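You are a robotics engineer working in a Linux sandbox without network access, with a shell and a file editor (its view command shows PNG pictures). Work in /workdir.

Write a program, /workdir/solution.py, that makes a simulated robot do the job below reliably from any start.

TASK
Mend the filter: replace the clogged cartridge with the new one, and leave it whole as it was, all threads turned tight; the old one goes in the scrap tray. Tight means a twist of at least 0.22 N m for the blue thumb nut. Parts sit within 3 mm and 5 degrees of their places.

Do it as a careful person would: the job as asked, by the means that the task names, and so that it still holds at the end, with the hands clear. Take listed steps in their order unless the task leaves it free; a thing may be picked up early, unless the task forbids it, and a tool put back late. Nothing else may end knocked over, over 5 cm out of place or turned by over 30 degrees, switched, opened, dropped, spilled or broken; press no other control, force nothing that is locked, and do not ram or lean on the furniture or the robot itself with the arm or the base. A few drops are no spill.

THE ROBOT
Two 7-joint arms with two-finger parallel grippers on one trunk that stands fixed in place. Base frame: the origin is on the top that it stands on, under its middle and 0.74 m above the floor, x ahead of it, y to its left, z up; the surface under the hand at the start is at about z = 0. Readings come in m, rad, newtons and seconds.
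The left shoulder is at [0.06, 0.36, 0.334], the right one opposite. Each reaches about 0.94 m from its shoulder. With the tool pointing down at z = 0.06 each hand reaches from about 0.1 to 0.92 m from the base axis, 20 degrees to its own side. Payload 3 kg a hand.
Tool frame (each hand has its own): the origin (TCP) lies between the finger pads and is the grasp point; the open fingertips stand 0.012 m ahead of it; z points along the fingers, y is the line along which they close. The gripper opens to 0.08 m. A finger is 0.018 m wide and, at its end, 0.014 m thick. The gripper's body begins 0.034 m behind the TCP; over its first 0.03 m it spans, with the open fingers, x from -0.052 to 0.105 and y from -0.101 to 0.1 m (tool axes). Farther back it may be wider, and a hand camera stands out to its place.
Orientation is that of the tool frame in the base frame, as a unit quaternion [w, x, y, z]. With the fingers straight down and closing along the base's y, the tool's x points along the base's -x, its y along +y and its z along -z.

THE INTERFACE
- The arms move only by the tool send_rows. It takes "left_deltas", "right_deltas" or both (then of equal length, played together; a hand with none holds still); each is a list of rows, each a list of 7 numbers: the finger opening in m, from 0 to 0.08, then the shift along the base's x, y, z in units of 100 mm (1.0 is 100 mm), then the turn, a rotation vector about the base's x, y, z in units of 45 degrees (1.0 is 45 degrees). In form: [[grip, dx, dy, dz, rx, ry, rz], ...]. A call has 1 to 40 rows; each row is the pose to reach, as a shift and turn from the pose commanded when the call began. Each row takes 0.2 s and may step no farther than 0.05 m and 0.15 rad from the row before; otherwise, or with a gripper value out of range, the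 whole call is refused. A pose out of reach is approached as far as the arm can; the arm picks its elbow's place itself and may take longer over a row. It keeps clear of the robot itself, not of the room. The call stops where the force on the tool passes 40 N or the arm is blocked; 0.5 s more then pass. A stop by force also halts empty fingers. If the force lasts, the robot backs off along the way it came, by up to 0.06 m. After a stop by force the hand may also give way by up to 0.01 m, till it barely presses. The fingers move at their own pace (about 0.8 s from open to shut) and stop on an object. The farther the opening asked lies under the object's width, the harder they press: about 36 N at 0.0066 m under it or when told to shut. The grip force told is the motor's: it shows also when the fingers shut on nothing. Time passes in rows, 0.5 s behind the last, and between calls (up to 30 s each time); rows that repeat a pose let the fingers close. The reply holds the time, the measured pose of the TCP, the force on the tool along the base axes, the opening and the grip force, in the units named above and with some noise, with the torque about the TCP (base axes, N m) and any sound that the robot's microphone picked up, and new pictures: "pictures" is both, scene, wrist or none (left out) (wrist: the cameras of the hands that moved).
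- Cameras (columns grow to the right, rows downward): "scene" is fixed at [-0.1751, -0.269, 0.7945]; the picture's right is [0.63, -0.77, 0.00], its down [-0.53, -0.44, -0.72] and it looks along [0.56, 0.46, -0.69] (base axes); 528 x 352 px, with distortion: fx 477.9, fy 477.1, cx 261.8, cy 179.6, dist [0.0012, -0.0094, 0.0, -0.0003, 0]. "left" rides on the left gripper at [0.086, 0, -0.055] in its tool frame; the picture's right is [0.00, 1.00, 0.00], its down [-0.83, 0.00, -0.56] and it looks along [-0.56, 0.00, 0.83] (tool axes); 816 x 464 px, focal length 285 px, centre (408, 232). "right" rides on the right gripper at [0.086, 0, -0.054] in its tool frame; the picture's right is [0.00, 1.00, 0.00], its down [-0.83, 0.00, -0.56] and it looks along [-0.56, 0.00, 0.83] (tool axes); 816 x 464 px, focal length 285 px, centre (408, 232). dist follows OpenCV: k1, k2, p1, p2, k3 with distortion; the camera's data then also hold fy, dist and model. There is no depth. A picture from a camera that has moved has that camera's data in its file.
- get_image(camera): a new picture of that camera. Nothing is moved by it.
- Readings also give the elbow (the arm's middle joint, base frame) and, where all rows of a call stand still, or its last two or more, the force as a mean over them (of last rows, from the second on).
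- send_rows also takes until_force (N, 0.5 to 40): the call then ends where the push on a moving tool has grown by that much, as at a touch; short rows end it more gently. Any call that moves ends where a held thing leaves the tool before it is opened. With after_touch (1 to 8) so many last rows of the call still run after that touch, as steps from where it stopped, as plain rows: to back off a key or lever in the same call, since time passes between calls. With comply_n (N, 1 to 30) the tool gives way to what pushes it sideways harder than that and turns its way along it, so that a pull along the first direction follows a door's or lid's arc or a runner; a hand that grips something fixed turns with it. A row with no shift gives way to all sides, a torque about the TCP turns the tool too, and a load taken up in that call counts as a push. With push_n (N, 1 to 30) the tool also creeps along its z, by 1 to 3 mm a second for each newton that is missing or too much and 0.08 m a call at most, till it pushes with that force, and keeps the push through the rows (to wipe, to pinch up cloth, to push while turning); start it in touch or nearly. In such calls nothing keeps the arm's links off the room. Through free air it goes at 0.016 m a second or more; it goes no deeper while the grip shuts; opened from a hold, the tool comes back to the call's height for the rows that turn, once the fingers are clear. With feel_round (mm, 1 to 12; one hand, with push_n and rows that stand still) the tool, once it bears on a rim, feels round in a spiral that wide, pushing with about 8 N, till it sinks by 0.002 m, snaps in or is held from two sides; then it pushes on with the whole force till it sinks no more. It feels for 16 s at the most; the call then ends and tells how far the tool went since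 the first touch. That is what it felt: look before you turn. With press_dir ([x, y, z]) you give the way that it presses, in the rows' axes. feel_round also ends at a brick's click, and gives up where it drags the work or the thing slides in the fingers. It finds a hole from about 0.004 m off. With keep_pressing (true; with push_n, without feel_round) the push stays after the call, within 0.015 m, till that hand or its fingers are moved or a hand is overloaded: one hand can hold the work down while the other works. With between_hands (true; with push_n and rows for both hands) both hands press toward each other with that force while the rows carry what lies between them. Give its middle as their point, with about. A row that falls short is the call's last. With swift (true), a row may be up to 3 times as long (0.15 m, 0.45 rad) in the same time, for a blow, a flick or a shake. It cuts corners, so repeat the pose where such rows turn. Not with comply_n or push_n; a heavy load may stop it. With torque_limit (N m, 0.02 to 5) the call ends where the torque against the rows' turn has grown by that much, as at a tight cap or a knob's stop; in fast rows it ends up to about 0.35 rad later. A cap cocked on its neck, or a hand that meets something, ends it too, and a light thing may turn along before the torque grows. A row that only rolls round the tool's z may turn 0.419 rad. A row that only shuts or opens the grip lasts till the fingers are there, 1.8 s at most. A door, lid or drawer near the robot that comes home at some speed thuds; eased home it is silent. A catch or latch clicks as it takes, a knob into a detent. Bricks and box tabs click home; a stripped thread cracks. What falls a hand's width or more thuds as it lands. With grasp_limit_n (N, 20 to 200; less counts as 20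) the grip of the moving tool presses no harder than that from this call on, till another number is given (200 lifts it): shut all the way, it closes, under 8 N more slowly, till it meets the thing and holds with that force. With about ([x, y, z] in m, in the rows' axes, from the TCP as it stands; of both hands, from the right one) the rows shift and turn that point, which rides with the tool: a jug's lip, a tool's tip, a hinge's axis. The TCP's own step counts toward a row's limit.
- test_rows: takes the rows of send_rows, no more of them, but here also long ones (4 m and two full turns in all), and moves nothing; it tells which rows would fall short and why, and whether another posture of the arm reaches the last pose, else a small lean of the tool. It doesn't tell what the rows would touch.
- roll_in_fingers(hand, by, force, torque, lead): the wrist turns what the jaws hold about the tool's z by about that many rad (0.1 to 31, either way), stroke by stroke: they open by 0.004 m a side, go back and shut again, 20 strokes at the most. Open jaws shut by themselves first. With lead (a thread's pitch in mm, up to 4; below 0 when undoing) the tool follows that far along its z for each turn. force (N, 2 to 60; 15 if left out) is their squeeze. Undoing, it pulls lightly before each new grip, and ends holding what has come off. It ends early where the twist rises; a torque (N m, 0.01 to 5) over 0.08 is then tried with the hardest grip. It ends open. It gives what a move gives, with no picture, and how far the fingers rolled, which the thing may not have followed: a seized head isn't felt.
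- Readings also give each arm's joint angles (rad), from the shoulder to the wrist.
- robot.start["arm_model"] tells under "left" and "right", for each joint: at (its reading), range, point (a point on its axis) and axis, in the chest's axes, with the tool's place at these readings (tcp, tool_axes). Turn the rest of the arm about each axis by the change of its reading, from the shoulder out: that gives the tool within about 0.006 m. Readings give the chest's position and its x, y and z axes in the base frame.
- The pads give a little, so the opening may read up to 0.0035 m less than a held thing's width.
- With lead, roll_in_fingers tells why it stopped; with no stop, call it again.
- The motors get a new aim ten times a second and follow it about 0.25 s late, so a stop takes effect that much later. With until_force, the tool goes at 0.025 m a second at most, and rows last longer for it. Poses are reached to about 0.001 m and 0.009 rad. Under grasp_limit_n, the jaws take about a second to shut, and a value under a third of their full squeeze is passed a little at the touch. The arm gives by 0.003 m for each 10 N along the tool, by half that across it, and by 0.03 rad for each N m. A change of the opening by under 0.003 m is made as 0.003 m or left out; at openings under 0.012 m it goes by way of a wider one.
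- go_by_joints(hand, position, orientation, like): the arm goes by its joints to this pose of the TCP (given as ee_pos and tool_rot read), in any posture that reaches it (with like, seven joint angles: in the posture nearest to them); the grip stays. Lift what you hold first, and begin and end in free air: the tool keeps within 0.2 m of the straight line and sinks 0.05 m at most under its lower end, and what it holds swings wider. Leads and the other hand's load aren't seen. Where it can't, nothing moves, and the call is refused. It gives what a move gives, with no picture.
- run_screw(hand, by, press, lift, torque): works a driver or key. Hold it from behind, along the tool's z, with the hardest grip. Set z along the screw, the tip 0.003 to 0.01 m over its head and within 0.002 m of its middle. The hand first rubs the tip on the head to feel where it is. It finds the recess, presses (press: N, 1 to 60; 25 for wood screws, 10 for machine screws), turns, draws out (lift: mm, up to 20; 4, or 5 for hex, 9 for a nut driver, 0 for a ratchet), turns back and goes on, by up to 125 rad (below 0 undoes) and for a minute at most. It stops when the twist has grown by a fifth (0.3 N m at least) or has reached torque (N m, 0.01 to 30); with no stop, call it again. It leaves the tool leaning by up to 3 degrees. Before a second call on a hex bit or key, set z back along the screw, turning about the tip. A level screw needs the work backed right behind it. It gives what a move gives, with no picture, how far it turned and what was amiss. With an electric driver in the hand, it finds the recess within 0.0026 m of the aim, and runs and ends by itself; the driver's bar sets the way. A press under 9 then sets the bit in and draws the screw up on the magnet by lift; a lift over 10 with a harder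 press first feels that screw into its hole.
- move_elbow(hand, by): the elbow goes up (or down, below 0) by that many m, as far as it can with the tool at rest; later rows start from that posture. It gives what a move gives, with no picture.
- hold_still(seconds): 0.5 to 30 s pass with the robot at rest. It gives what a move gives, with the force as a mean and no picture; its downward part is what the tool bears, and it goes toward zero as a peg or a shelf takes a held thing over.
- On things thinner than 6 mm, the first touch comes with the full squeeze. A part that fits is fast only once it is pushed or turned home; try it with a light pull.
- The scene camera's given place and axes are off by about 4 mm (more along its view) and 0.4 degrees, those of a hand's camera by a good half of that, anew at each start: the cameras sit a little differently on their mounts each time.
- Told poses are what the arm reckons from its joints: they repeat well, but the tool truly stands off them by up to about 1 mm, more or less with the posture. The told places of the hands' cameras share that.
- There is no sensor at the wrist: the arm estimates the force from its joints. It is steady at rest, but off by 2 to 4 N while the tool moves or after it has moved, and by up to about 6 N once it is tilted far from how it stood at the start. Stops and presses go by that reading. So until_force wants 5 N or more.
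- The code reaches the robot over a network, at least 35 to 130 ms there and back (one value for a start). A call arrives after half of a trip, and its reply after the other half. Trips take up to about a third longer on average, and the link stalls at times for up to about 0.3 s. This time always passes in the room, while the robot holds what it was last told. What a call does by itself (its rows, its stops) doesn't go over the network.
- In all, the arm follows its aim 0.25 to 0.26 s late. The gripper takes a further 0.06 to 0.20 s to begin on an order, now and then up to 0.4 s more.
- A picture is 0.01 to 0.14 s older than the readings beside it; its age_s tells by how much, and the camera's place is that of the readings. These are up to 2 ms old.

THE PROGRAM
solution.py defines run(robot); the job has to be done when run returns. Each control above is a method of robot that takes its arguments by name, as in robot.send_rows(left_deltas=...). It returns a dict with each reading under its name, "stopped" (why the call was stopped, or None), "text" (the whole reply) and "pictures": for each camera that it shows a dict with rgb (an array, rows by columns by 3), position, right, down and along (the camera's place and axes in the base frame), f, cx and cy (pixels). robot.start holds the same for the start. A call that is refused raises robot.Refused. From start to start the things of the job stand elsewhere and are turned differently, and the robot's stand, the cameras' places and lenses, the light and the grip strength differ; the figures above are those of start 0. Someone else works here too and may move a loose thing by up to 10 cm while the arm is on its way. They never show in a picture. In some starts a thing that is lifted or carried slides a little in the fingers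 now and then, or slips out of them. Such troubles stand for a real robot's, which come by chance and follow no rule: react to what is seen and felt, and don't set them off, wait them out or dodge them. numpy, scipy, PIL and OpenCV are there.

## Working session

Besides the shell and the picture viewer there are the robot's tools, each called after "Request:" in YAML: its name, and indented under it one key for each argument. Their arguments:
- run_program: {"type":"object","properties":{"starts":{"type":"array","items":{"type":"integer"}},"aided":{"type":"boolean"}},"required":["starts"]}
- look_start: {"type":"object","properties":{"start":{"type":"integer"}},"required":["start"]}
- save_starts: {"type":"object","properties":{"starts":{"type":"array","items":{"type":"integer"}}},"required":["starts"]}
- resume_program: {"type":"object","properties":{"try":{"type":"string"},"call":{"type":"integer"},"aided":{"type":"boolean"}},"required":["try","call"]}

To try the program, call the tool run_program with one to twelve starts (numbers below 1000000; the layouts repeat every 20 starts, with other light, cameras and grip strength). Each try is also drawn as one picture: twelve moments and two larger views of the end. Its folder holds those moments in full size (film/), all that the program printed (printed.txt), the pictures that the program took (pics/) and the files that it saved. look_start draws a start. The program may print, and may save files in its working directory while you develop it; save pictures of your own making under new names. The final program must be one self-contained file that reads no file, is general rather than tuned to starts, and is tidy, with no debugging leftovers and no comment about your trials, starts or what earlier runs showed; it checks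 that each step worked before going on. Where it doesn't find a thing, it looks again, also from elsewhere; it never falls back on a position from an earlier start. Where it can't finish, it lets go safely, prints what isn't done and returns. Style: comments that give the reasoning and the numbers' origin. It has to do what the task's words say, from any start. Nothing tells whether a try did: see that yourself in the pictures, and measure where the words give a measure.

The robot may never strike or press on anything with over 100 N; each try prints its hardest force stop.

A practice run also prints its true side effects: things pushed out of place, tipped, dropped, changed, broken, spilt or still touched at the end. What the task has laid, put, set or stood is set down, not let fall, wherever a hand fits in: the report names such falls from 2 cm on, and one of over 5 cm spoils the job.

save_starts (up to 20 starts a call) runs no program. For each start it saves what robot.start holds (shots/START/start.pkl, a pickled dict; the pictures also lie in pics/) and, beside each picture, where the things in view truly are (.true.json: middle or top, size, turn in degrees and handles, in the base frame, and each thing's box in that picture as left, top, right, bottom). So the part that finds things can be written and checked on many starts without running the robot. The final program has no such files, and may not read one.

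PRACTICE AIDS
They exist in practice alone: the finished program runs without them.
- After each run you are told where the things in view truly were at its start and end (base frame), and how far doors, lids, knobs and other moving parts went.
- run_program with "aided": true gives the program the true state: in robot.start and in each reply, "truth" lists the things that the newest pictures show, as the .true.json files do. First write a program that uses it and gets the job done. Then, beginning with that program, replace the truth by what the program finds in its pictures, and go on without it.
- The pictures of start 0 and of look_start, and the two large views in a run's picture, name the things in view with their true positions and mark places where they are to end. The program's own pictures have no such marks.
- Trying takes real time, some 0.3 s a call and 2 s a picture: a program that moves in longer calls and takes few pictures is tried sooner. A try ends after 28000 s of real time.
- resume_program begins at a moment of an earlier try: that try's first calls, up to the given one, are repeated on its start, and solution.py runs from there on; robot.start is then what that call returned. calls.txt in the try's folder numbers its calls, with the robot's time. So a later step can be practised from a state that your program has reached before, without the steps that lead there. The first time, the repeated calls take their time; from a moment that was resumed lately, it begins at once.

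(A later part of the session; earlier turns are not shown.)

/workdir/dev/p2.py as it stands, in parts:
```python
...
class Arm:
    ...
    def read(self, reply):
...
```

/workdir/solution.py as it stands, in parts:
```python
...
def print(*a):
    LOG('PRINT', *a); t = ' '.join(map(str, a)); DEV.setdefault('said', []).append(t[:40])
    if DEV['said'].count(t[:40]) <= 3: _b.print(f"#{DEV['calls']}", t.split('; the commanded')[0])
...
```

```bash
cd /workdir; sed -n 421,820p dev/p3.py
```

```text
            if hand.arm.grip == 0 and not hand.part:
                hand.arm.jaws(hand.arm.opening + .012)
        if self.helper.part:
            self.helper_sets_down()
        self.park_helper()
        if self.hand.part:
            self.set_down()
        self.eyes.find_head(self.eyes.look_at(bench.head, .26))
        self.eyes.find_tray(self.eyes.look_at(bench.tray, .26))
        for part in bench.loose_parts():
            self.look_over(part)
        self.doubt = False

    def look_over(self, part):
        """Check that a loose part is where it was; else it counts as missing."""
        last = self.bench.poses[part]
        view = self.eyes.look_at(last)
        pose = track(part, view, last)
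        if pose is None:
            self.missing[part] = self.bench.take(part)
        else:
            self.bench.poses[part] = right_way_up(part, [view], pose)

    def find_missing(self):
        for part, last in list(self.missing.items()):
            self.eyes.search(part, last)
            if part in self.bench.poses:
                del self.missing[part]
        if self.missing:
            raise Lost(' and the '.join(part.name for part in self.missing) + ' cannot be found')

    # ------------------------------------------------------------ picking up and setting down
    def choose_grasp(self, part, uses, without=()):
        """The best grip, as (plan, hold), for the first use that any grip serves. A use judges a hold."""
        options = grasps(self.bench, part, self.bench.obstacles([part, *without]))
        for use in uses:
            unfit = set()
            for plan, hold in options:
                kind = tuple(hold.round(2))    # many grips differ only by a turn about the part's axis
                if kind not in unfit and use(hold):
                    return plan, hold
                unfit.add(kind)
        return None

    def can_set_down(self, part, *choice):
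        """The use of setting a part down in that way."""
        return lambda hold: placement(self.bench.without(part), part, hold, *choice)

    def pick(self, part, plan, hold):
        """Grip a part and lift it, checking on the way down that it is still there."""
        hand, arm, bench, eyes = self.hand, self.arm, self.bench, self.eyes

        def sight(view):
            found = track(part, view, bench.poses[part])
            if found is None:
                raise Setback(f'the {part.name} is no longer where it was')
            return found

        planned = bench.poses[part]
        bench.poses[part] = sight(eyes.look_at(planned, yaw=tool_angles(plan.axes)[0]))
        tcp = plan.tcp + bench.poses[part][:3] - planned[:3]
        hand.travel(Plan(tcp, plan.axes))
        arm.jaws(gape(part))
        sightings = []
        for height in (.04, 0):
            arm.lower(tcp + height * UP)
            sightings.append(sight(eyes.look()))
        seen = in_tool(np.mean(sightings, 0), arm.tcp, arm.axes)
        seen[3:] *= np.sign(seen[3:] @ hold[3:])    # of two like ends, the plan says which is the top
        hand.grip(part, seen)
        bench.take(part)
        arm.rise(arm.aim[2] + .01, step=.004)
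        hand.rise_clear()

    def choose_spot(self, keep_clear):
        """Where the held part goes: the clogged cartridge into the tray, and upright if the hold allows."""
        part, hold = self.hand.part, self.hand.hold
        for into_tray in (True, False) if part is OLD else (False,):
            for stance in (UPRIGHT, LYING, UPTURNED):
                for keep in (keep_clear, ()):
                    if plan := placement(self.bench, part, hold, stance, into_tray, keep):
                        return plan, into_tray
        self.bench.spoilt.append(self.hand.origin)    # held so, it fits nowhere else: it goes back for another grip
        return self.hand.origin, False

    def set_down(self, keep_clear=()):
        """Set the held part down, and let go only at the touch."""
        hand, bench, part = self.hand, self.bench, self.hand.part
        for _ in range(3):    # till neither the hold nor the tray has changed on the way
            plan, into_tray = self.choose_spot(keep_clear)
            hand.travel(plan)
            hold, tray = hand.hold, bench.tray
            view = self.eyes.check_hold()
            if into_tray:
                self.eyes.find_tray(view)
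            if end_shift(part, hand.hold, hold) < .003 and np.hypot(*(bench.tray - tray)[:2]) < .008:
                break
        hand.travel(plan)
        hand.touch_down(plan)
        bench.poses[part] = bench.resting(part, hand.let_go())
        self.look_over(part)

    def bring_within_grip(self, part, uses):
        """No grip of a part serves these uses. Stand it up, turn it over, move it or clear round it."""
        bench, uses = self.bench, [*uses, self.can_set_down(part), is_upturned, self.can_set_down(part, LYING)]
        if grasp := self.choose_grasp(part, uses):
            self.pick(part, *grasp)
            return self.turn_over() if is_upturned(grasp[1]) else self.set_down()
        if self.drags < MOST_DRAGS and (way := drag_plan(bench, part)):
            return self.drag(part, *way)
        for other in (other for other in bench.loose_parts() if other is not part):
            freed = self.choose_grasp(part, uses, without=[other]) or drag_plan(bench.without(other), part)
            aside = [self.can_set_down(other, stance) for stance in (UPRIGHT, LYING)]
            if freed and (grasp := self.choose_grasp(other, aside)):
                self.pick(other, *grasp)
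                return self.set_down(keep_clear=[footprint(freed[0])])
        raise Lost(f'{part.name} cannot be gripped')

    def drag(self, part, plan, shift):
        """Draw a part into the open under the finger tips, which hold on it better than the board does."""
        hand, arm, strokes = self.hand, self.arm, int(np.linalg.norm(shift) / .03) + 1
        self.drags += 1
        self.missing[part] = self.bench.take(part) + np.r_[shift, 0, 0, 0]
        hand.travel(plan)
        arm.jaws(SHUT)
        if arm.move(plan.tcp - .008 * UP, step=.005, until_force=6):
            for _ in range(strokes):
                arm.move(arm.aim + shift / strokes, step=.004, push_n=6, press_dir=[0, 0, -1])
                if arm.tcp[2] < plan.tcp[2] - .015:    # deeper than the board's edge: the tips have run off it
                    break
        hand.rise_clear()

    def turn_over(self):
        """Hand the upturned part to the left hand, which takes it by its top and stands it on the board."""
        hand, helper, part = self.hand, self.helper, self.hand.part
        hand.travel(Plan(MEETING, DOWN))
        self.eyes.check_hold()
        # The part's top is turned to the left. The right fingers close from above and below it,
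        # the left ones from before and behind, so they pass each other.
        upturning = tool_axes(0., wrap(upright_tilt(hand.hold) + np.pi))
        hand.arm.go(MEETING, Rotation.from_rotvec([np.pi / 2, 0, 0]).as_matrix() @ upturning, rest=1)
        pose, axes = hand.pose(), tool_axes(np.pi / 2, np.pi / 2)
        tcp = pose[:3] + (part.height / 2 - part.depth) * pose[3:]
        helper.arm.go(np.array([.44, .36, MEETING[2]]))
        helper.arm.grip = gape(part)
        helper.arm.go(tcp + .08 * pose[3:], axes)
        helper.arm.go(tcp, step=.005, until_force=10)
        helper.grip(part, in_tool(pose, helper.arm.tcp, helper.arm.axes))
        hand.let_go()
        self.helper_sets_down()

    def helper_sets_down(self):
        hand, helper, part = self.hand, self.helper, self.helper.part
        if np.linalg.norm(hand.arm.tcp - helper.arm.tcp) < .15:
            hand.arm.go(hand.arm.aim - [0, .1, 0], step=.02)
        hand.arm.go(np.array([PARKED[0], self.bench.rightmost(), PARKED[2]]), DOWN)
        helper.arm.go(np.r_[helper.arm.aim[:2], MEETING[2]], DOWN)
        plan = placement(self.bench, part, helper.hold, side='left')
        if plan is None:
            raise Setback(f'there is no room for the {part.name}')
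        helper.travel(plan)
        helper.touch_down(plan)
        self.missing[part] = helper.let_go()
        self.park_helper()

    # ------------------------------------------------------------ taking the filter apart
    def take_off(self, part):
        """Take the top part off the rod and stand it on the board."""
        if part is OLD:
            return self.scrap()
        if part is NUT:
            self.unscrew()
        elif grasp := self.choose_grasp(part, [self.can_set_down(part)]):
            self.pick(part, *grasp)
        else:
            raise Lost(f'{part.name} cannot be gripped')
        # The tall dome must leave the hand room to set the flat plate down.
        spot = PLATE in self.bench.stack and placement(self.bench, PLATE, np.r_[0, 0, PLATE.height / 2, -UP])
        self.set_down(keep_clear=[footprint(spot)] if part is DOME and spot else ())

    def scrap(self):
        self.eyes.find_tray(self.eyes.look_at(self.bench.tray, .26))
        uses = [self.can_set_down(OLD, stance, True) for stance in (UPRIGHT, LYING)]
        grasp = self.choose_grasp(OLD, uses)
        if grasp is None:
            return self.bring_within_grip(OLD, uses)
        self.pick(OLD, *grasp)
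        self.set_down()

    def inspect(self, part, yaw=0.):
        """See how a part sits on the rod. Returns how far it is above its seat."""
        bench, eyes = self.bench, self.eyes
        view = eyes.look_at(bench.head, .215, yaw)
        eyes.find_head(view)
        pose = eyes.on_rod(part, view)
        if pose is None:
            self.missing[part] = bench.take(part)
            raise Setback(f'the {part.name} is not on the rod')
        bench.poses[part] = pose
        return pose[2] - part.height / 2 - part.seat

    def reach_nut(self, wrist):
        """Bring the open fingers round the nut on the rod, with the wrist at that angle.
        Returns how far the nut is above its seat."""
        arm, bench = self.arm, self.bench
        gap = self.inspect(NUT, bearing(bench.head) - wrist)
        tcp = np.r_[bench.head[:2], NUT.seat + gap + NUT.height - NUT.depth]
        arm.go(np.r_[tcp[:2], arm.aim[2]])
        arm.roll(arm.wrist - wrist)
        arm.jaws(.05)
        arm.lower_exactly(tcp)
        if track(NUT, self.eyes.look(), bench.poses[NUT]) is None:
            raise Setback('the thumb nut is no longer where it was')
        return gap

    def unscrew(self):
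        """Undo the nut stroke by stroke, following its thread, and lift it off once it is free."""
        hand, arm = self.hand, self.arm
        foot = NUT.seat + self.reach_nut(WRIST_STOPS[1] - .28)
        for _ in range(12):
            arm.jaws(0.)
            arm.roll(STROKE, STROKE_RISE)
            foot += STROKE_RISE
            if foot > THREAD_START - .0007:
                # While the thread holds, the arm gives to a pull of 4 mm: that takes 13 N,
                # and the filter weighs 18 N.
                before = arm.tcp[2]
                arm.rise(arm.aim[2] + .004, rest=1)
                if arm.tcp[2] - before > .0022 and arm.force[2] > -8:
                    hand.grip(NUT, np.r_[0, 0, NUT.height / 2 - NUT.depth, -UP])
                    self.bench.take(NUT)
                    return hand.rise_clear()
                arm.rise(arm.aim[2] - .004)
            arm.jaws(.046)
            arm.roll(-STROKE)
        raise Setback('the thumb nut does not come off')

    # ------------------------------------------------------------ building it up again
    def put_on(self, part):
        grasp = self.choose_grasp(part, [fits_over_rod])
        if grasp is None:
            return self.bring_within_grip(part, [fits_over_rod])
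        self.pick(part, *grasp)
        if not (self.thread_on() or self.thread_on()):
            raise Setback(f'the {part.name} does not go down the rod')
        self.bench.stack.append(part)
        self.bench.poses[part] = np.r_[self.hand.let_go()[:3], UP]

    def thread_on(self):
        """Lower the held part over the rod. Returns whether it got all the way down."""
        hand, arm, bench, part = self.hand, self.arm, self.bench, self.hand.part
        seat = THREAD_START if part is NUT else part.seat

        def on_rod(foot, yaw):
            return hand.carrying(np.r_[bench.head[:2], foot], yaw)

        room = bench.room(*on_rod(seat, YAWS), slack(part), bench.obstacles(at_rod=True))
        yaw = YAWS[np.argmax(np.minimum(room, AMPLE_ROOM) - .004 * np.abs(YAWS))]
        hand.travel(on_rod(seat, yaw))
        place, quality = refine([self.eyes.check_hold()], self.eyes.head_as_seen(), bench.head, (.002, .002, .02))
        if quality < SEEN or not fits_over_rod(hand.hold):
            raise Setback(f'the filter has moved, or the {part.name} has turned in the fingers')
        bench.move_head(place)
        # The tight places: the rod's tip for the flat parts, the last 25 mm for the long ones.
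        long = is_long(part)
        arm.go(*on_rod(ROD_TOP + .012, yaw), step=.005)
        arm.lower_exactly(on_rod(seat + .028 if long else ROD_TOP + .003, yaw).tcp)
        if self.sink(seat) < .0015:
            return True
        self.eyes.check_hold()    # a part that has slid in the fingers only seems to be caught
        return self.peck(seat) if long else hand.foot_height() - seat < .005 or self.feel(seat)

    def sink(self, seat):
        """Go down gently to the touch. Returns how far the held part's foot is still above its seat."""
        gap = self.hand.foot_height() - seat
        self.arm.move(self.arm.aim - (gap + .004) * UP, step=.0015, until_force=6)
        return self.hand.foot_height() - seat

    def feel(self, seat):
        """The rod's tip and the step under its thread catch a flat part 10 mm or more above its seat.
        A steady push mostly slides it off them. Else it feels round, which may drag the filter a little."""
        still = np.zeros((4, 3))
        for spiral in ({}, {'feel_round': 3}) * 3:
            self.arm.send(still, still, push_n=6, press_dir=[0, 0, -1], **spiral)
            if self.hand.foot_height() - seat < .005 or self.sink(seat) < .005:
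                return True
        return False

    def peck(self, seat):
        """A long part would swing in the fingers if it were rubbed round. It is lifted off
        where it catches, and tried again a little to the side."""
        hand, arm, part = self.hand, self.arm, self.hand.part
        shifts = np.vstack([radius * plan_axes(np.arange(count) * 2 * np.pi / count)[0]
                            for radius, count in ((.0011, 6), (.0022, 9))])
        gap = hand.foot_height() - seat
        for _ in range(3):    # the dome can catch at the rod's tip, the cup's rim and the rod's step
            if gap < .0015:
                return True
            caught, start = gap, Plan(arm.aim + .002 * UP, arm.aim_axes)
            # At the cup's rim the dome's top is on the rod already: only its foot may go sideways.
            at_rim = part is DOME and .004 < gap < .012
            top = in_base(hand.hold, *start)[:3] + part.height / 2 * UP
            for shift in shifts:
                swing = Rotation.from_rotvec(np.cross(shift, UP) / part.height * at_rim).as_matrix()
                arm.go(arm.aim + .002 * UP)
                arm.go(top + swing @ (start.tcp - top) if at_rim else start.tcp + shift, swing @ start.axes)
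                gap = self.sink(seat)
                if gap < max(caught - .0015, .0015):
                    break
            else:
                break
        return gap < .0035    # so near its seat, the look that follows decides

    def finish(self, part):
        """Make sure that the part on top of the rod sits right; the nut is screwed tight first."""
        if part is NUT:
            self.screw_down()
        gap = self.inspect(part)
        if gap < (.002 if part in (DOME, NUT) else .003):    # the dome can catch only 3 mm above its seat
            return True
        print(f'The {part.name} sits {gap * 1000:.1f} mm too high, so it comes off again.')
        self.sound -= part is NUT    # the dome under it is in doubt too
        return False

    def screw_down(self):
        arm, wound_back = self.arm, WRIST_STOPS[0] + .3
        gap = self.reach_nut(wound_back)
        seated = arm.aim - gap * UP
        for _ in range(16):
            arm.jaws(0.)
            # The torque stop comes late in fast strokes, so the last 2.8 mm are turned at half speed.
            pace, limit = (.41, .5) if gap > .0028 else (.2, .3)
            sinking, wrist = STROKE_RISE * (gap > -.0005), arm.wrist
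            stopped = arm.roll(-STROKE, -sinking, pace, torque_limit=limit)
            gap -= sinking * (arm.wrist - wrist) / STROKE
            arm.jaws(.046)
            if stopped:
                arm.go(seated + gap * UP, tool_axes(tool_angles(arm.axes)[0]))
                if self.tighten():
                    return
            arm.roll(arm.wrist - wound_back)
        raise Setback('the thumb nut does not draw tight')

    def tighten(self):
        """A moving arm's torque reading is rough, so the twist is tried in small steps, each read at
        rest: from that reading, and from the tool's lag behind its aim, which is 0.03 rad for each N m."""
        arm, twists = self.arm, [0]
        arm.roll(arm.wrist + 1.)
        arm.jaws(0.)
        while len(twists) < 14 and min(twists[-2:]) < TIGHT and twists[-1] < .65:
            arm.roll(-np.radians(4))
            lag = Rotation.from_matrix(arm.axes @ arm.aim_axes.T).as_rotvec()[2]
            twists.append((lag / .03 + arm.torque[2]) / 2)
        arm.jaws(.046)
        if twists[-1] >= TIGHT:
            print(f'The thumb nut is tight, at about {twists[-1]:.2f} N m.')
        return twists[-1] >= TIGHT

    def leave(self, hand):
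        """End with an empty hand, clear of the work. A part that is still held is set down first,
        if need be wherever it first bears."""
        arm = hand.arm
        hand.note_loss()
        if hand.part:
            with suppress(Setback):
                self.set_down() if hand is self.hand else self.helper_sets_down()
        if hand.part:
            with suppress(Setback):
                arm.move(arm.aim * [1, 1, 0], step=.005, until_force=6)
            hand.let_go()
        if arm.grip == 0:
            arm.jaws(arm.opening + .012)
        arm.rise(max(arm.aim[2], .3), step=.02)


def is_upturned(hold):
    return hold[5] > .7


def run(robot):
    job, done = Job(robot), False
    try:
        done = job.run()
    except Lost as why:
        print(f'The {why}.')
    for hand in (job.helper, job.hand):
        try:
            job.leave(hand)
        except Setback as why:
            print(f'The {hand.arm.side} hand could not get clear: {why}.')
    if done:
        print('The filter is mended, and the clogged cartridge is in the tray.')
    else:
        undone = [f'fitting the {part.name}' for part in WHOLE[job.sound:]]
        undone += [] if job.bench.in_tray(OLD) else ['scrapping the clogged cartridge']
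        print('Not done:', ', '.join(undone))
```

```bash
cd /workdir; cat dev/p1.py dev/p2.py dev/p3.py > solution.py; python -c "import ast;ast.parse(open('solution.py').read());import solution;print('ok')"; awk 'length>120' solution.py | wc -l; grep -n "open(\|pickle\|truth\|imwrite" solution.py; python -m pyflakes solution.py 2>&1 | head; cp solution.py dev/keep_041_clean.py; rm -rf __pycache__
```

```text
ok
0
python3.13: No module named pyflakes
```

Request:
run_program:
  starts: [112,113,114,115,116,117,118,119,120,121,122,123]

```text
start 112: the program ran to its end; ended at 534 s after 316 calls; force stops 0; side effects: none; picture: runs/041_start112/film.png
truly, at the start (base frame, m): filter head middle [0.38, -0.084, 0.092], turned -85.0 degrees; new cartridge middle [0.44, -0.275, 0.048], turned 111.0 degrees; pressure plate middle [0.38, -0.084, 0.143], turned -85.0 degrees; filter dome middle [0.38, -0.084, 0.108], turned -85.0 degrees; blue thumb nut middle [0.38, -0.084, 0.164], turned -85.0 degrees; clogged cartridge middle [0.38, -0.084, 0.098], turned -85.0 degrees; scrap tray top [0.359, 0.188, 0.013], turned 93.0 degrees; filter leaflet middle [0.638, -0.297, 0.133], turned -89.0 degrees; scrap tray middle [0.359, 0.188, 0.024], turned -87.0 degrees; filter board middle [0.37, -0.037, 0.005], turned -87.0 degrees
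truly, at the end (base frame, m): filter head middle [0.38, -0.084, 0.092], turned -85.0 degrees; new cartridge middle [0.381, -0.084, 0.098], turned 105.0 degrees; pressure plate middle [0.381, -0.084, 0.143], turned -97.0 degrees; filter dome middle [0.381, -0.084, 0.107], turned -82.0 degrees; blue thumb nut middle [0.38, -0.084, 0.164], turned -98.0 degrees; clogged cartridge middle [0.358, 0.186, 0.052], turned -49.0 degrees; scrap tray top [0.359, 0.188, 0.013], turned 93.0 degrees; scrap tray middle [0.359, 0.188, 0.024], turned -87.0 degrees; folded orange t-shirt middle [0.351, 0.64, 0.031], turned -89.0 degrees; folded orange t-shirt middle [0.361, 0.644, 0.01], turned -91.0 degrees; filter board middle [0.37, -0.037, 0.005], turned -87.0 degrees; peg tin middle [0.606, 0.75, 0.028], turned 90.0 degrees; white wash basket middle [0.101, 0.675, 0.04], turned -90.0 degrees; teal peg middle [0.607, 0.655, 0.008], turned -96.0 degrees; black peg middle [0.607, 0.59, 0.008], turned -82.0 degrees
Setback: the fingers are empty.
The thumb nut is tight, at about 0.71 N m.
The filter is mended, and the clogged cartridge is in the tray.

start 113: the program ran to its end; ended at 496 s after 292 calls; force stops 0; side effects: none; picture: runs/041_start113/film.png
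truly, at the start (base frame, m): filter head middle [0.334, -0.111, 0.092], turned -103.0 degrees; new cartridge middle [0.472, -0.257, 0.048], turned 12.0 degrees; pressure plate middle [0.334, -0.111, 0.143], turned -103.0 degrees; filter dome middle [0.334, -0.111, 0.108], turned -103.0 degrees; blue thumb nut middle [0.334, -0.111, 0.164], turned -103.0 degrees; clogged cartridge middle [0.334, -0.111, 0.098], turned -103.0 degrees; scrap tray top [0.351, 0.177, 0.013], turned 94.0 degrees; filter leaflet middle [0.64, -0.267, 0.133], turned -91.0 degrees; scrap tray middle [0.351, 0.177, 0.024], turned -86.0 degrees; filter board middle [0.367, -0.048, 0.005], turned -86.0 degrees
truly, at the end (base frame, m): filter head middle [0.333, -0.111, 0.092], turned -103.0 degrees; new cartridge middle [0.334, -0.111, 0.098], turned 12.0 degrees; pressure plate middle [0.334, -0.111, 0.143], turned -101.0 degrees; filter dome middle [0.334, -0.11, 0.107], turned -99.0 degrees; blue thumb nut middle [0.333, -0.111, 0.164], turned -87.0 degrees; clogged cartridge middle [0.349, 0.176, 0.052], turned -99.0 degrees; scrap tray top [0.351, 0.177, 0.013], turned 94.0 degrees; scrap tray middle [0.351, 0.177, 0.024], turned -86.0 degrees; folded orange t-shirt middle [0.351, 0.64, 0.031], turned -89.0 degrees; folded orange t-shirt middle [0.361, 0.644, 0.01], turned -91.0 degrees; filter board middle [0.366, -0.047, 0.005], turned -86.0 degrees; peg tin middle [0.606, 0.75, 0.028], turned 90.0 degrees; teal peg middle [0.607, 0.655, 0.008], turned -96.0 degrees; black peg middle [0.607, 0.59, 0.008], turned -82.0 degrees
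The thumb nut is tight, at about 0.67 N m.
The filter is mended, and the clogged cartridge is in the tray.

start 114: the program ran to its end; ended at 650 s after 444 calls; force stops 3, the hardest at 40 N; side effects: none; picture: runs/041_start114/film.png
truly, at the start (base frame, m): filter head middle [0.353, -0.024, 0.092], turned -108.0 degrees; new cartridge middle [0.398, -0.231, 0.048], turned -171.0 degrees; pressure plate middle [0.353, -0.024, 0.143], turned -108.0 degrees; filter dome middle [0.353, -0.024, 0.108], turned -108.0 degrees; blue thumb nut middle [0.353, -0.024, 0.164], turned -108.0 degrees; clogged cartridge middle [0.353, -0.024, 0.098], turned -108.0 degrees; scrap tray top [0.374, 0.219, 0.013], turned 92.0 degrees; filter leaflet middle [0.648, -0.279, 0.133], turned -90.0 degrees; scrap tray middle [0.374, 0.219, 0.024], turned -88.0 degrees
truly, at the end (base frame, m): filter head middle [0.352, -0.023, 0.092], turned -109.0 degrees; new cartridge middle [0.352, -0.023, 0.098], turned -171.0 degrees; pressure plate middle [0.352, -0.023, 0.143], turned -97.0 degrees; filter dome middle [0.352, -0.023, 0.107], turned -106.0 degrees; blue thumb nut middle [0.352, -0.024, 0.164], turned -29.0 degrees; clogged cartridge middle [0.373, 0.217, 0.052], turned -107.0 degrees; scrap tray top [0.374, 0.219, 0.013], turned 92.0 degrees; scrap tray middle [0.374, 0.219, 0.024], turned -88.0 degrees; folded orange t-shirt middle [0.351, 0.64, 0.031], turned -89.0 degrees; folded orange t-shirt middle [0.361, 0.644, 0.01], turned -91.0 degrees; filter board middle [0.381, -0.006, 0.005], turned -88.0 degrees; peg tin middle [0.606, 0.75, 0.028], turned 90.0 degrees; teal peg middle [0.607, 0.655, 0.008], turned -96.0 degrees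; black peg middle [0.607, 0.59, 0.008], turned -82.0 degrees
Setback: the fingers are empty.
The thumb nut is tight, at about 0.65 N m.
The filter is mended, and the clogged cartridge is in the tray.

start 115: the program ran to its end; ended at 521 s after 322 calls; force stops 0; side effects: none; picture: runs/041_start115/film.png
truly, at the start (base frame, m): filter head middle [0.35, -0.059, 0.092], turned -134.0 degrees; new cartridge middle [0.427, -0.24, 0.048], turned 39.0 degrees; pressure plate middle [0.35, -0.059, 0.143], turned -134.0 degrees; filter dome middle [0.35, -0.059, 0.108], turned -134.0 degrees; blue thumb nut middle [0.35, -0.059, 0.164], turned -134.0 degrees; clogged cartridge middle [0.35, -0.059, 0.098], turned -134.0 degrees; scrap tray top [0.359, 0.222, 0.013], turned 89.0 degrees; filter leaflet middle [0.64, -0.196, 0.133], turned -88.0 degrees; scrap tray middle [0.359, 0.222, 0.024], turned -91.0 degrees
truly, at the end (base frame, m): filter head middle [0.35, -0.059, 0.092], turned -134.0 degrees; new cartridge middle [0.351, -0.059, 0.098], turned 40.0 degrees; pressure plate middle [0.351, -0.059, 0.143], turned -135.0 degrees; filter dome middle [0.351, -0.059, 0.107], turned -135.0 degrees; blue thumb nut middle [0.35, -0.059, 0.164], turned -146.0 degrees; clogged cartridge middle [0.357, 0.219, 0.052], turned -135.0 degrees; scrap tray top [0.359, 0.222, 0.013], turned 89.0 degrees; scrap tray middle [0.359, 0.222, 0.024], turned -91.0 degrees; folded orange t-shirt middle [0.351, 0.64, 0.031], turned -89.0 degrees; folded orange t-shirt middle [0.361, 0.644, 0.01], turned -91.0 degrees; filter board middle [0.355, -0.003, 0.005], turned -91.0 degrees; peg tin middle [0.606, 0.75, 0.028], turned 90.0 degrees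; white wash basket middle [0.101, 0.675, 0.04], turned -90.0 degrees; teal peg middle [0.607, 0.655, 0.008], turned -96.0 degrees; black peg middle [0.607, 0.59, 0.008], turned -82.0 degrees
The thumb nut is tight, at about 0.72 N m.
The filter is mended, and the clogged cartridge is in the tray.

start 116: the program ran to its end; ended at 539 s after 313 calls; force stops 0; side effects: none; picture: runs/041_start116/film.png
truly, at the start (base frame, m): filter head middle [0.355, 0.144, 0.092], turned -118.0 degrees; new cartridge middle [0.287, -0.03, 0.048], turned 51.0 degrees; pressure plate middle [0.355, 0.144, 0.143], turned -118.0 degrees; filter dome middle [0.355, 0.144, 0.108], turned -118.0 degrees; blue thumb nut middle [0.355, 0.144, 0.164], turned -118.0 degrees; clogged cartridge middle [0.355, 0.144, 0.098], turned -118.0 degrees; scrap tray top [0.321, 0.405, 0.013], turned 90.0 degrees; scrap tray middle [0.321, 0.405, 0.024], turned -90.0 degrees; filter leaflet middle [0.577, -0.081, 0.133], turned -91.0 degrees; filter board middle [0.321, 0.18, 0.005], turned -90.0 degrees
truly, at the end (base frame, m): filter head middle [0.355, 0.143, 0.092], turned -118.0 degrees; new cartridge middle [0.356, 0.144, 0.098], turned 50.0 degrees; pressure plate middle [0.356, 0.143, 0.143], turned -98.0 degrees; filter dome middle [0.356, 0.144, 0.107], turned -117.0 degrees; blue thumb nut middle [0.355, 0.143, 0.164], turned -159.0 degrees; clogged cartridge middle [0.324, 0.405, 0.052], turned -162.0 degrees; scrap tray top [0.321, 0.405, 0.013], turned 90.0 degrees; scrap tray middle [0.321, 0.405, 0.024], turned -90.0 degrees; filter board middle [0.321, 0.18, 0.005], turned -90.0 degrees; folded orange t-shirt middle [0.301, 0.84, 0.031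], turned -89.0 degrees; folded orange t-shirt middle [0.311, 0.844, 0.01], turned -91.0 degrees; black peg middle [0.557, 0.79, 0.008], turned -82.0 degrees; teal peg middle [0.557, 0.855, 0.008], turned -96.0 degrees; peg tin middle [0.556, 0.95, 0.028], turned 90.0 degrees
The thumb nut is tight, at about 0.59 N m.
The filter is mended, and the clogged cartridge is in the tray.

start 117: the program ran to its end; ended at 548 s after 335 calls; force stops 0; side effects: none; picture: runs/041_start117/film.png
truly, at the start (base frame, m): filter head middle [0.403, 0.071, 0.092], turned -82.0 degrees; new cartridge middle [0.345, -0.222, 0.048], turned -74.0 degrees; pressure plate middle [0.403, 0.071, 0.143], turned -82.0 degrees; filter dome middle [0.403, 0.071, 0.108], turned -82.0 degrees; blue thumb nut middle [0.403, 0.071, 0.164], turned -82.0 degrees; clogged cartridge middle [0.403, 0.071, 0.098], turned -82.0 degrees; scrap tray top [0.348, 0.3, 0.013], turned 91.0 degrees; filter leaflet middle [0.614, -0.176, 0.133], turned -91.0 degrees; scrap tray middle [0.348, 0.3, 0.024], turned -89.0 degrees; filter board middle [0.352, 0.075, 0.005], turned -89.0 degrees
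truly, at the end (base frame, m): filter head middle [0.403, 0.071, 0.092], turned -82.0 degrees; new cartridge middle [0.404, 0.071, 0.098], turned -56.0 degrees; pressure plate middle [0.403, 0.071, 0.143], turned -96.0 degrees; filter dome middle [0.404, 0.071, 0.107], turned -81.0 degrees; blue thumb nut middle [0.403, 0.071, 0.164], turned -128.0 degrees; clogged cartridge middle [0.345, 0.299, 0.052], turned -95.0 degrees; scrap tray top [0.348, 0.299, 0.013], turned 91.0 degrees; scrap tray middle [0.348, 0.299, 0.024], turned -89.0 degrees; folded orange t-shirt middle [0.351, 0.74, 0.031], turned -89.0 degrees; folded orange t-shirt middle [0.361, 0.744, 0.01], turned -91.0 degrees; filter board middle [0.352, 0.074, 0.005], turned -89.0 degrees; black peg middle [0.607, 0.69, 0.008], turned -82.0 degrees; teal peg middle [0.607, 0.755, 0.008], turned -96.0 degrees; peg tin middle [0.606, 0.85, 0.028], turned 90.0 degrees
Setback: the thumb nut is no longer where it was.
The thumb nut is tight, at about 0.57 N m.
The filter is mended, and the clogged cartridge is in the tray.

start 118: the program ran to its end; ended at 555 s after 342 calls; force stops 0; side effects: none; picture: runs/041_start118/film.png
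truly, at the start (base frame, m): filter head middle [0.361, 0.082, 0.092], turned -113.0 degrees; new cartridge middle [0.342, -0.232, 0.048], turned 165.0 degrees; pressure plate middle [0.361, 0.082, 0.143], turned -113.0 degrees; filter dome middle [0.361, 0.082, 0.108], turned -113.0 degrees; blue thumb nut middle [0.361, 0.082, 0.164], turned -113.0 degrees; clogged cartridge middle [0.361, 0.082, 0.098], turned -113.0 degrees; scrap tray top [0.368, 0.282, 0.013], turned 88.0 degrees; filter leaflet middle [0.635, -0.176, 0.133], turned -94.0 degrees; scrap tray middle [0.368, 0.282, 0.024], turned -92.0 degrees
truly, at the end (base frame, m): filter head middle [0.361, 0.082, 0.092], turned -113.0 degrees; new cartridge middle [0.361, 0.083, 0.098], turned 165.0 degrees; pressure plate middle [0.36, 0.082, 0.143], turned -114.0 degrees; filter dome middle [0.361, 0.083, 0.107], turned -101.0 degrees; blue thumb nut middle [0.361, 0.082, 0.164], turned -152.0 degrees; clogged cartridge middle [0.365, 0.283, 0.052], turned -128.0 degrees; scrap tray top [0.368, 0.282, 0.013], turned 88.0 degrees; scrap tray middle [0.368, 0.282, 0.024], turned -92.0 degrees; folded orange t-shirt middle [0.351, 0.74, 0.031], turned -89.0 degrees; folded orange t-shirt middle [0.361, 0.744, 0.01], turned -91.0 degrees; filter board middle [0.359, 0.058, 0.005], turned -92.0 degrees; black peg middle [0.607, 0.69, 0.008], turned -82.0 degrees; teal peg middle [0.607, 0.755, 0.008], turned -96.0 degrees; peg tin middle [0.606, 0.85, 0.028], turned 90.0 degrees
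Setback: the fingers are empty.
The thumb nut is tight, at about 0.54 N m.
The filter is mended, and the clogged cartridge is in the tray.

start 119: the program ran to its end; ended at 542 s after 289 calls; force stops 0; side effects: none; picture: runs/041_start119/film.png
truly, at the start (base frame, m): filter head middle [0.332, 0.005, 0.092], turned -109.0 degrees; new cartridge middle [0.444, -0.199, 0.048], turned 137.0 degrees; pressure plate middle [0.332, 0.005, 0.143], turned -109.0 degrees; filter dome middle [0.332, 0.005, 0.108], turned -109.0 degrees; blue thumb nut middle [0.332, 0.005, 0.164], turned -109.0 degrees; clogged cartridge middle [0.332, 0.005, 0.098], turned -109.0 degrees; scrap tray top [0.361, 0.28, 0.013], turned 91.0 degrees; scrap tray middle [0.361, 0.28, 0.024], turned -89.0 degrees; filter leaflet middle [0.644, -0.184, 0.133], turned -91.0 degrees; filter board middle [0.364, 0.055, 0.005], turned -89.0 degrees
truly, at the end (base frame, m): filter head middle [0.332, 0.005, 0.092], turned -109.0 degrees; new cartridge middle [0.333, 0.005, 0.098], turned 137.0 degrees; pressure plate middle [0.333, 0.005, 0.143], turned -110.0 degrees; filter dome middle [0.333, 0.004, 0.107], turned -108.0 degrees; blue thumb nut middle [0.332, 0.005, 0.164], turned -135.0 degrees; clogged cartridge middle [0.359, 0.28, 0.052], turned -153.0 degrees; scrap tray top [0.361, 0.28, 0.013], turned 91.0 degrees; scrap tray middle [0.361, 0.28, 0.024], turned -89.0 degrees; folded orange t-shirt middle [0.351, 0.74, 0.031], turned -89.0 degrees; folded orange t-shirt middle [0.361, 0.744, 0.01], turned -91.0 degrees; filter board middle [0.364, 0.055, 0.005], turned -89.0 degrees; black peg middle [0.607, 0.69, 0.008], turned -82.0 degrees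; teal peg middle [0.607, 0.755, 0.008], turned -96.0 degrees; peg tin middle [0.606, 0.85, 0.028], turned 90.0 degrees
The thumb nut is tight, at about 0.73 N m.
The filter is mended, and the clogged cartridge is in the tray.

start 120: the program ran to its end; ended at 523 s after 295 calls; force stops 0; side effects: none; picture: runs/041_start120/film.png
truly, at the start (base frame, m): filter head middle [0.294, 0.206, 0.092], turned -81.0 degrees; new cartridge middle [0.319, -0.058, 0.048], turned 34.0 degrees; pressure plate middle [0.294, 0.206, 0.143], turned -81.0 degrees; filter dome middle [0.294, 0.206, 0.108], turned -81.0 degrees; blue thumb nut middle [0.294, 0.206, 0.164], turned -81.0 degrees; clogged cartridge middle [0.294, 0.206, 0.098], turned -81.0 degrees; scrap tray top [0.321, 0.455, 0.013], turned 90.0 degrees; filter leaflet middle [0.59, 0.04, 0.133], turned -90.0 degrees; scrap tray middle [0.321, 0.455, 0.024], turned -90.0 degrees; filter board middle [0.321, 0.23, 0.005], turned -90.0 degrees
truly, at the end (base frame, m): filter head middle [0.294, 0.206, 0.092], turned -81.0 degrees; new cartridge middle [0.295, 0.207, 0.098], turned 34.0 degrees; pressure plate middle [0.295, 0.206, 0.143], turned -81.0 degrees; filter dome middle [0.295, 0.207, 0.107], turned -81.0 degrees; blue thumb nut middle [0.294, 0.206, 0.164], turned -127.0 degrees; clogged cartridge middle [0.32, 0.431, 0.052], turned -140.0 degrees; scrap tray top [0.321, 0.455, 0.013], turned 90.0 degrees; filter board middle [0.321, 0.23, 0.005], turned -90.0 degrees; scrap tray middle [0.321, 0.455, 0.024], turned -90.0 degrees; folded orange t-shirt middle [0.301, 0.89, 0.031], turned -89.0 degrees; folded orange t-shirt middle [0.311, 0.894, 0.01], turned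 -91.0 degrees; black peg middle [0.557, 0.84, 0.008], turned -82.0 degrees; teal peg middle [0.557, 0.905, 0.008], turned -96.0 degrees; filter leaflet middle [0.59, 0.04, 0.133], turned -90.0 degrees
The thumb nut is tight, at about 0.65 N m.
The filter is mended, and the clogged cartridge is in the tray.

start 121: the program ran to its end; ended at 553 s after 352 calls; force stops 0; side effects: none; picture: runs/041_start121/film.png
truly, at the start (base frame, m): filter head middle [0.399, 0.076, 0.092], turned -120.0 degrees; new cartridge middle [0.354, -0.197, 0.048], turned -169.0 degrees; pressure plate middle [0.399, 0.076, 0.143], turned -120.0 degrees; filter dome middle [0.399, 0.076, 0.108], turned -120.0 degrees; blue thumb nut middle [0.399, 0.076, 0.164], turned -120.0 degrees; clogged cartridge middle [0.399, 0.076, 0.098], turned -120.0 degrees; scrap tray top [0.357, 0.28, 0.013], turned 92.0 degrees; filter leaflet middle [0.64, -0.159, 0.133], turned -88.0 degrees; scrap tray middle [0.357, 0.28, 0.024], turned -88.0 degrees; filter board middle [0.366, 0.055, 0.005], turned -88.0 degrees
truly, at the end (base frame, m): filter head middle [0.399, 0.076, 0.092], turned -120.0 degrees; new cartridge middle [0.4, 0.076, 0.098], turned -124.0 degrees; pressure plate middle [0.4, 0.076, 0.143], turned -114.0 degrees; filter dome middle [0.399, 0.076, 0.107], turned -119.0 degrees; blue thumb nut middle [0.399, 0.076, 0.164], turned -153.0 degrees; clogged cartridge middle [0.355, 0.277, 0.052], turned -132.0 degrees; scrap tray top [0.357, 0.28, 0.013], turned 92.0 degrees; scrap tray middle [0.357, 0.28, 0.024], turned -88.0 degrees; folded orange t-shirt middle [0.351, 0.74, 0.031], turned -89.0 degrees; folded orange t-shirt middle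 [0.361, 0.744, 0.01], turned -91.0 degrees; filter board middle [0.366, 0.055, 0.005], turned -88.0 degrees; black peg middle [0.607, 0.69, 0.008], turned -82.0 degrees; white wash basket middle [0.101, 0.775, 0.04], turned -90.0 degrees; teal peg middle [0.607, 0.755, 0.008], turned -96.0 degrees; peg tin middle [0.606, 0.85, 0.028], turned 90.0 degrees
Setback: the fingers are empty.
Setback: the fingers are empty.
The thumb nut is tight, at about 0.65 N m.
The filter is mended, and the clogged cartridge is in the tray.

start 122: the program ran to its end; ended at 509 s after 291 calls; force stops 0; side effects: none; picture: runs/041_start122/film.png
truly, at the start (base frame, m): filter head middle [0.333, -0.076, 0.092], turned -103.0 degrees; new cartridge middle [0.354, -0.244, 0.048], turned -145.0 degrees; pressure plate middle [0.333, -0.076, 0.143], turned -103.0 degrees; filter dome middle [0.333, -0.076, 0.108], turned -103.0 degrees; blue thumb nut middle [0.333, -0.076, 0.164], turned -103.0 degrees; clogged cartridge middle [0.333, -0.076, 0.098], turned -103.0 degrees; scrap tray top [0.356, 0.221, 0.013], turned 93.0 degrees; filter leaflet middle [0.638, -0.308, 0.133], turned -90.0 degrees; scrap tray middle [0.356, 0.221, 0.024], turned -87.0 degrees; filter board middle [0.367, -0.004, 0.005], turned -87.0 degrees
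truly, at the end (base frame, m): filter head middle [0.333, -0.075, 0.092], turned -103.0 degrees; new cartridge middle [0.334, -0.075, 0.098], turned -144.0 degrees; pressure plate middle [0.333, -0.075, 0.143], turned -112.0 degrees; filter dome middle [0.333, -0.074, 0.107], turned -99.0 degrees; blue thumb nut middle [0.333, -0.075, 0.164], turned -107.0 degrees; clogged cartridge middle [0.354, 0.218, 0.052], turned -100.0 degrees; scrap tray top [0.356, 0.221, 0.013], turned 93.0 degrees; scrap tray middle [0.356, 0.221, 0.024], turned -87.0 degrees; folded orange t-shirt middle [0.351, 0.64, 0.031], turned -89.0 degrees; folded orange t-shirt middle [0.361, 0.644, 0.01], turned -91.0 degrees; filter board middle [0.367, -0.004, 0.005], turned -87.0 degrees; peg tin middle [0.606, 0.75, 0.028], turned 90.0 degrees; white wash basket middle [0.101, 0.675, 0.04], turned -90.0 degrees; teal peg middle [0.607, 0.655, 0.008], turned -96.0 degrees; black peg middle [0.607, 0.59, 0.008], turned -82.0 degrees
The thumb nut is tight, at about 0.47 N m.
The filter is mended, and the clogged cartridge is in the tray.

start 123: the program ran to its end; ended at 536 s after 324 calls; force stops 0; side effects: none; picture: runs/041_start123/film.png
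truly, at the start (base frame, m): filter head middle [0.406, 0.194, 0.092], turned -79.0 degrees; new cartridge middle [0.413, -0.06, 0.048], turned -137.0 degrees; pressure plate middle [0.406, 0.194, 0.143], turned -79.0 degrees; filter dome middle [0.406, 0.194, 0.108], turned -79.0 degrees; blue thumb nut middle [0.406, 0.194, 0.164], turned -79.0 degrees; clogged cartridge middle [0.406, 0.194, 0.098], turned -79.0 degrees; scrap tray top [0.368, 0.396, 0.013], turned 87.0 degrees; filter leaflet middle [0.634, -0.134, 0.133], turned -94.0 degrees; scrap tray middle [0.368, 0.396, 0.024], turned -93.0 degrees; filter board middle [0.358, 0.171, 0.005], turned -93.0 degrees
truly, at the end (base frame, m): filter head middle [0.406, 0.194, 0.092], turned -79.0 degrees; new cartridge middle [0.406, 0.195, 0.098], turned -137.0 degrees; pressure plate middle [0.406, 0.195, 0.143], turned -112.0 degrees; filter dome middle [0.405, 0.194, 0.107], turned -81.0 degrees; blue thumb nut middle [0.406, 0.194, 0.164], turned -122.0 degrees; clogged cartridge middle [0.366, 0.397, 0.052], turned 158.0 degrees; scrap tray top [0.368, 0.397, 0.013], turned 87.0 degrees; scrap tray middle [0.368, 0.397, 0.024], turned -93.0 degrees; filter board middle [0.358, 0.172, 0.005], turned -93.0 degrees; folded orange t-shirt middle [0.351, 0.84, 0.031], turned -89.0 degrees; folded orange t-shirt middle [0.361, 0.844, 0.01], turned -91.0 degrees; black peg middle [0.607, 0.79, 0.008], turned -82.0 degrees; orange t-shirt middle [0.104, 0.884, 0.036], its own corners (two of the hem, then the upper outer ends) [[0.025, 0.88, 0.005], [0.097, 0.888, 0.005], [0.153, 0.786, 0.005], [0.049, 0.961, 0.005]], the middle of its top edge [0.188, 0.861, 0.009], 20% lying open; teal peg middle [0.607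, 0.855, 0.008], turned -96.0 degrees; white wash basket middle [0.101, 0.875, 0.04], turned -90.0 degrees
The thumb nut is tight, at about 0.66 N m.
The filter is mended, and the clogged cartridge is in the tray.
```

View /workdir/runs/041_start114/film.png

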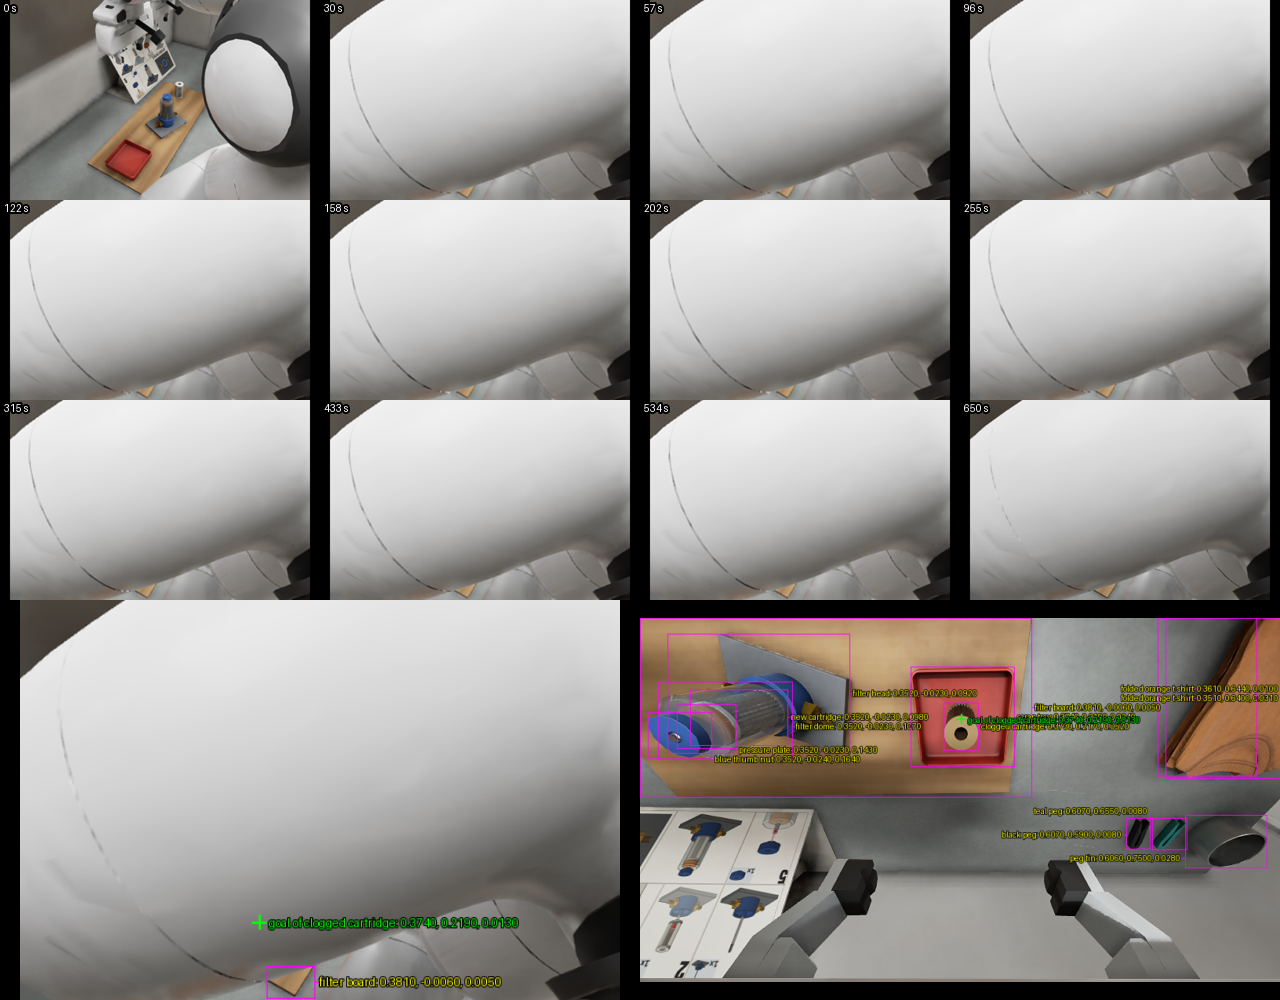

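```bash
cd /workdir; ls runs/041_start114 runs/041_start114/film; for s in 112 114 117 118 121; do echo == $s; cat runs/041_start$s/printed.txt; done; head -20 runs/041_start114/calls.txt; grep -n -i "stop\|force\|left the" runs/041_start114/calls.txt | head -20
```

```text
runs/041_start114:
calls.txt
film
film.png
pics
printed.txt
solution.py

runs/041_start114/film:
00_0s.png
01_30s.png
02_57s.png
03_96s.png
04_122s.png
05_158s.png
06_202s.png
07_255s.png
08_315s.png
09_433s.png
10_534s.png
11_650s.png
== 112
Setback: the fingers are empty.
The thumb nut is tight, at about 0.71 N m.
The filter is mended, and the clogged cartridge is in the tray.
== 114
Setback: the fingers are empty.
The thumb nut is tight, at about 0.65 N m.
The filter is mended, and the clogged cartridge is in the tray.
== 117
Setback: the thumb nut is no longer where it was.
The thumb nut is tight, at about 0.57 N m.
The filter is mended, and the clogged cartridge is in the tray.
== 118
Setback: the fingers are empty.
The thumb nut is tight, at about 0.54 N m.
The filter is mended, and the clogged cartridge is in the tray.
== 121
Setback: the fingers are empty.
Setback: the fingers are empty.
The thumb nut is tight, at about 0.65 N m.
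The filter is mended, and the clogged cartridge is in the tray.
1 0.8 s send_rows
2 2.2 s send_rows
3 4.3 s send_rows
4 7.0 s send_rows
5 10.6 s send_rows
6 10.7 s get_image
7 18.5 s send_rows
8 18.6 s get_image
9 22.0 s send_rows
10 25.2 s send_rows
11 25.2 s get_image
12 26.7 s send_rows
13 26.7 s get_image
14 30.1 s send_rows
15 30.2 s get_image
16 33.6 s send_rows
17 33.7 s get_image
18 36.6 s send_rows
19 36.6 s get_image
20 43.2 s send_rows
```

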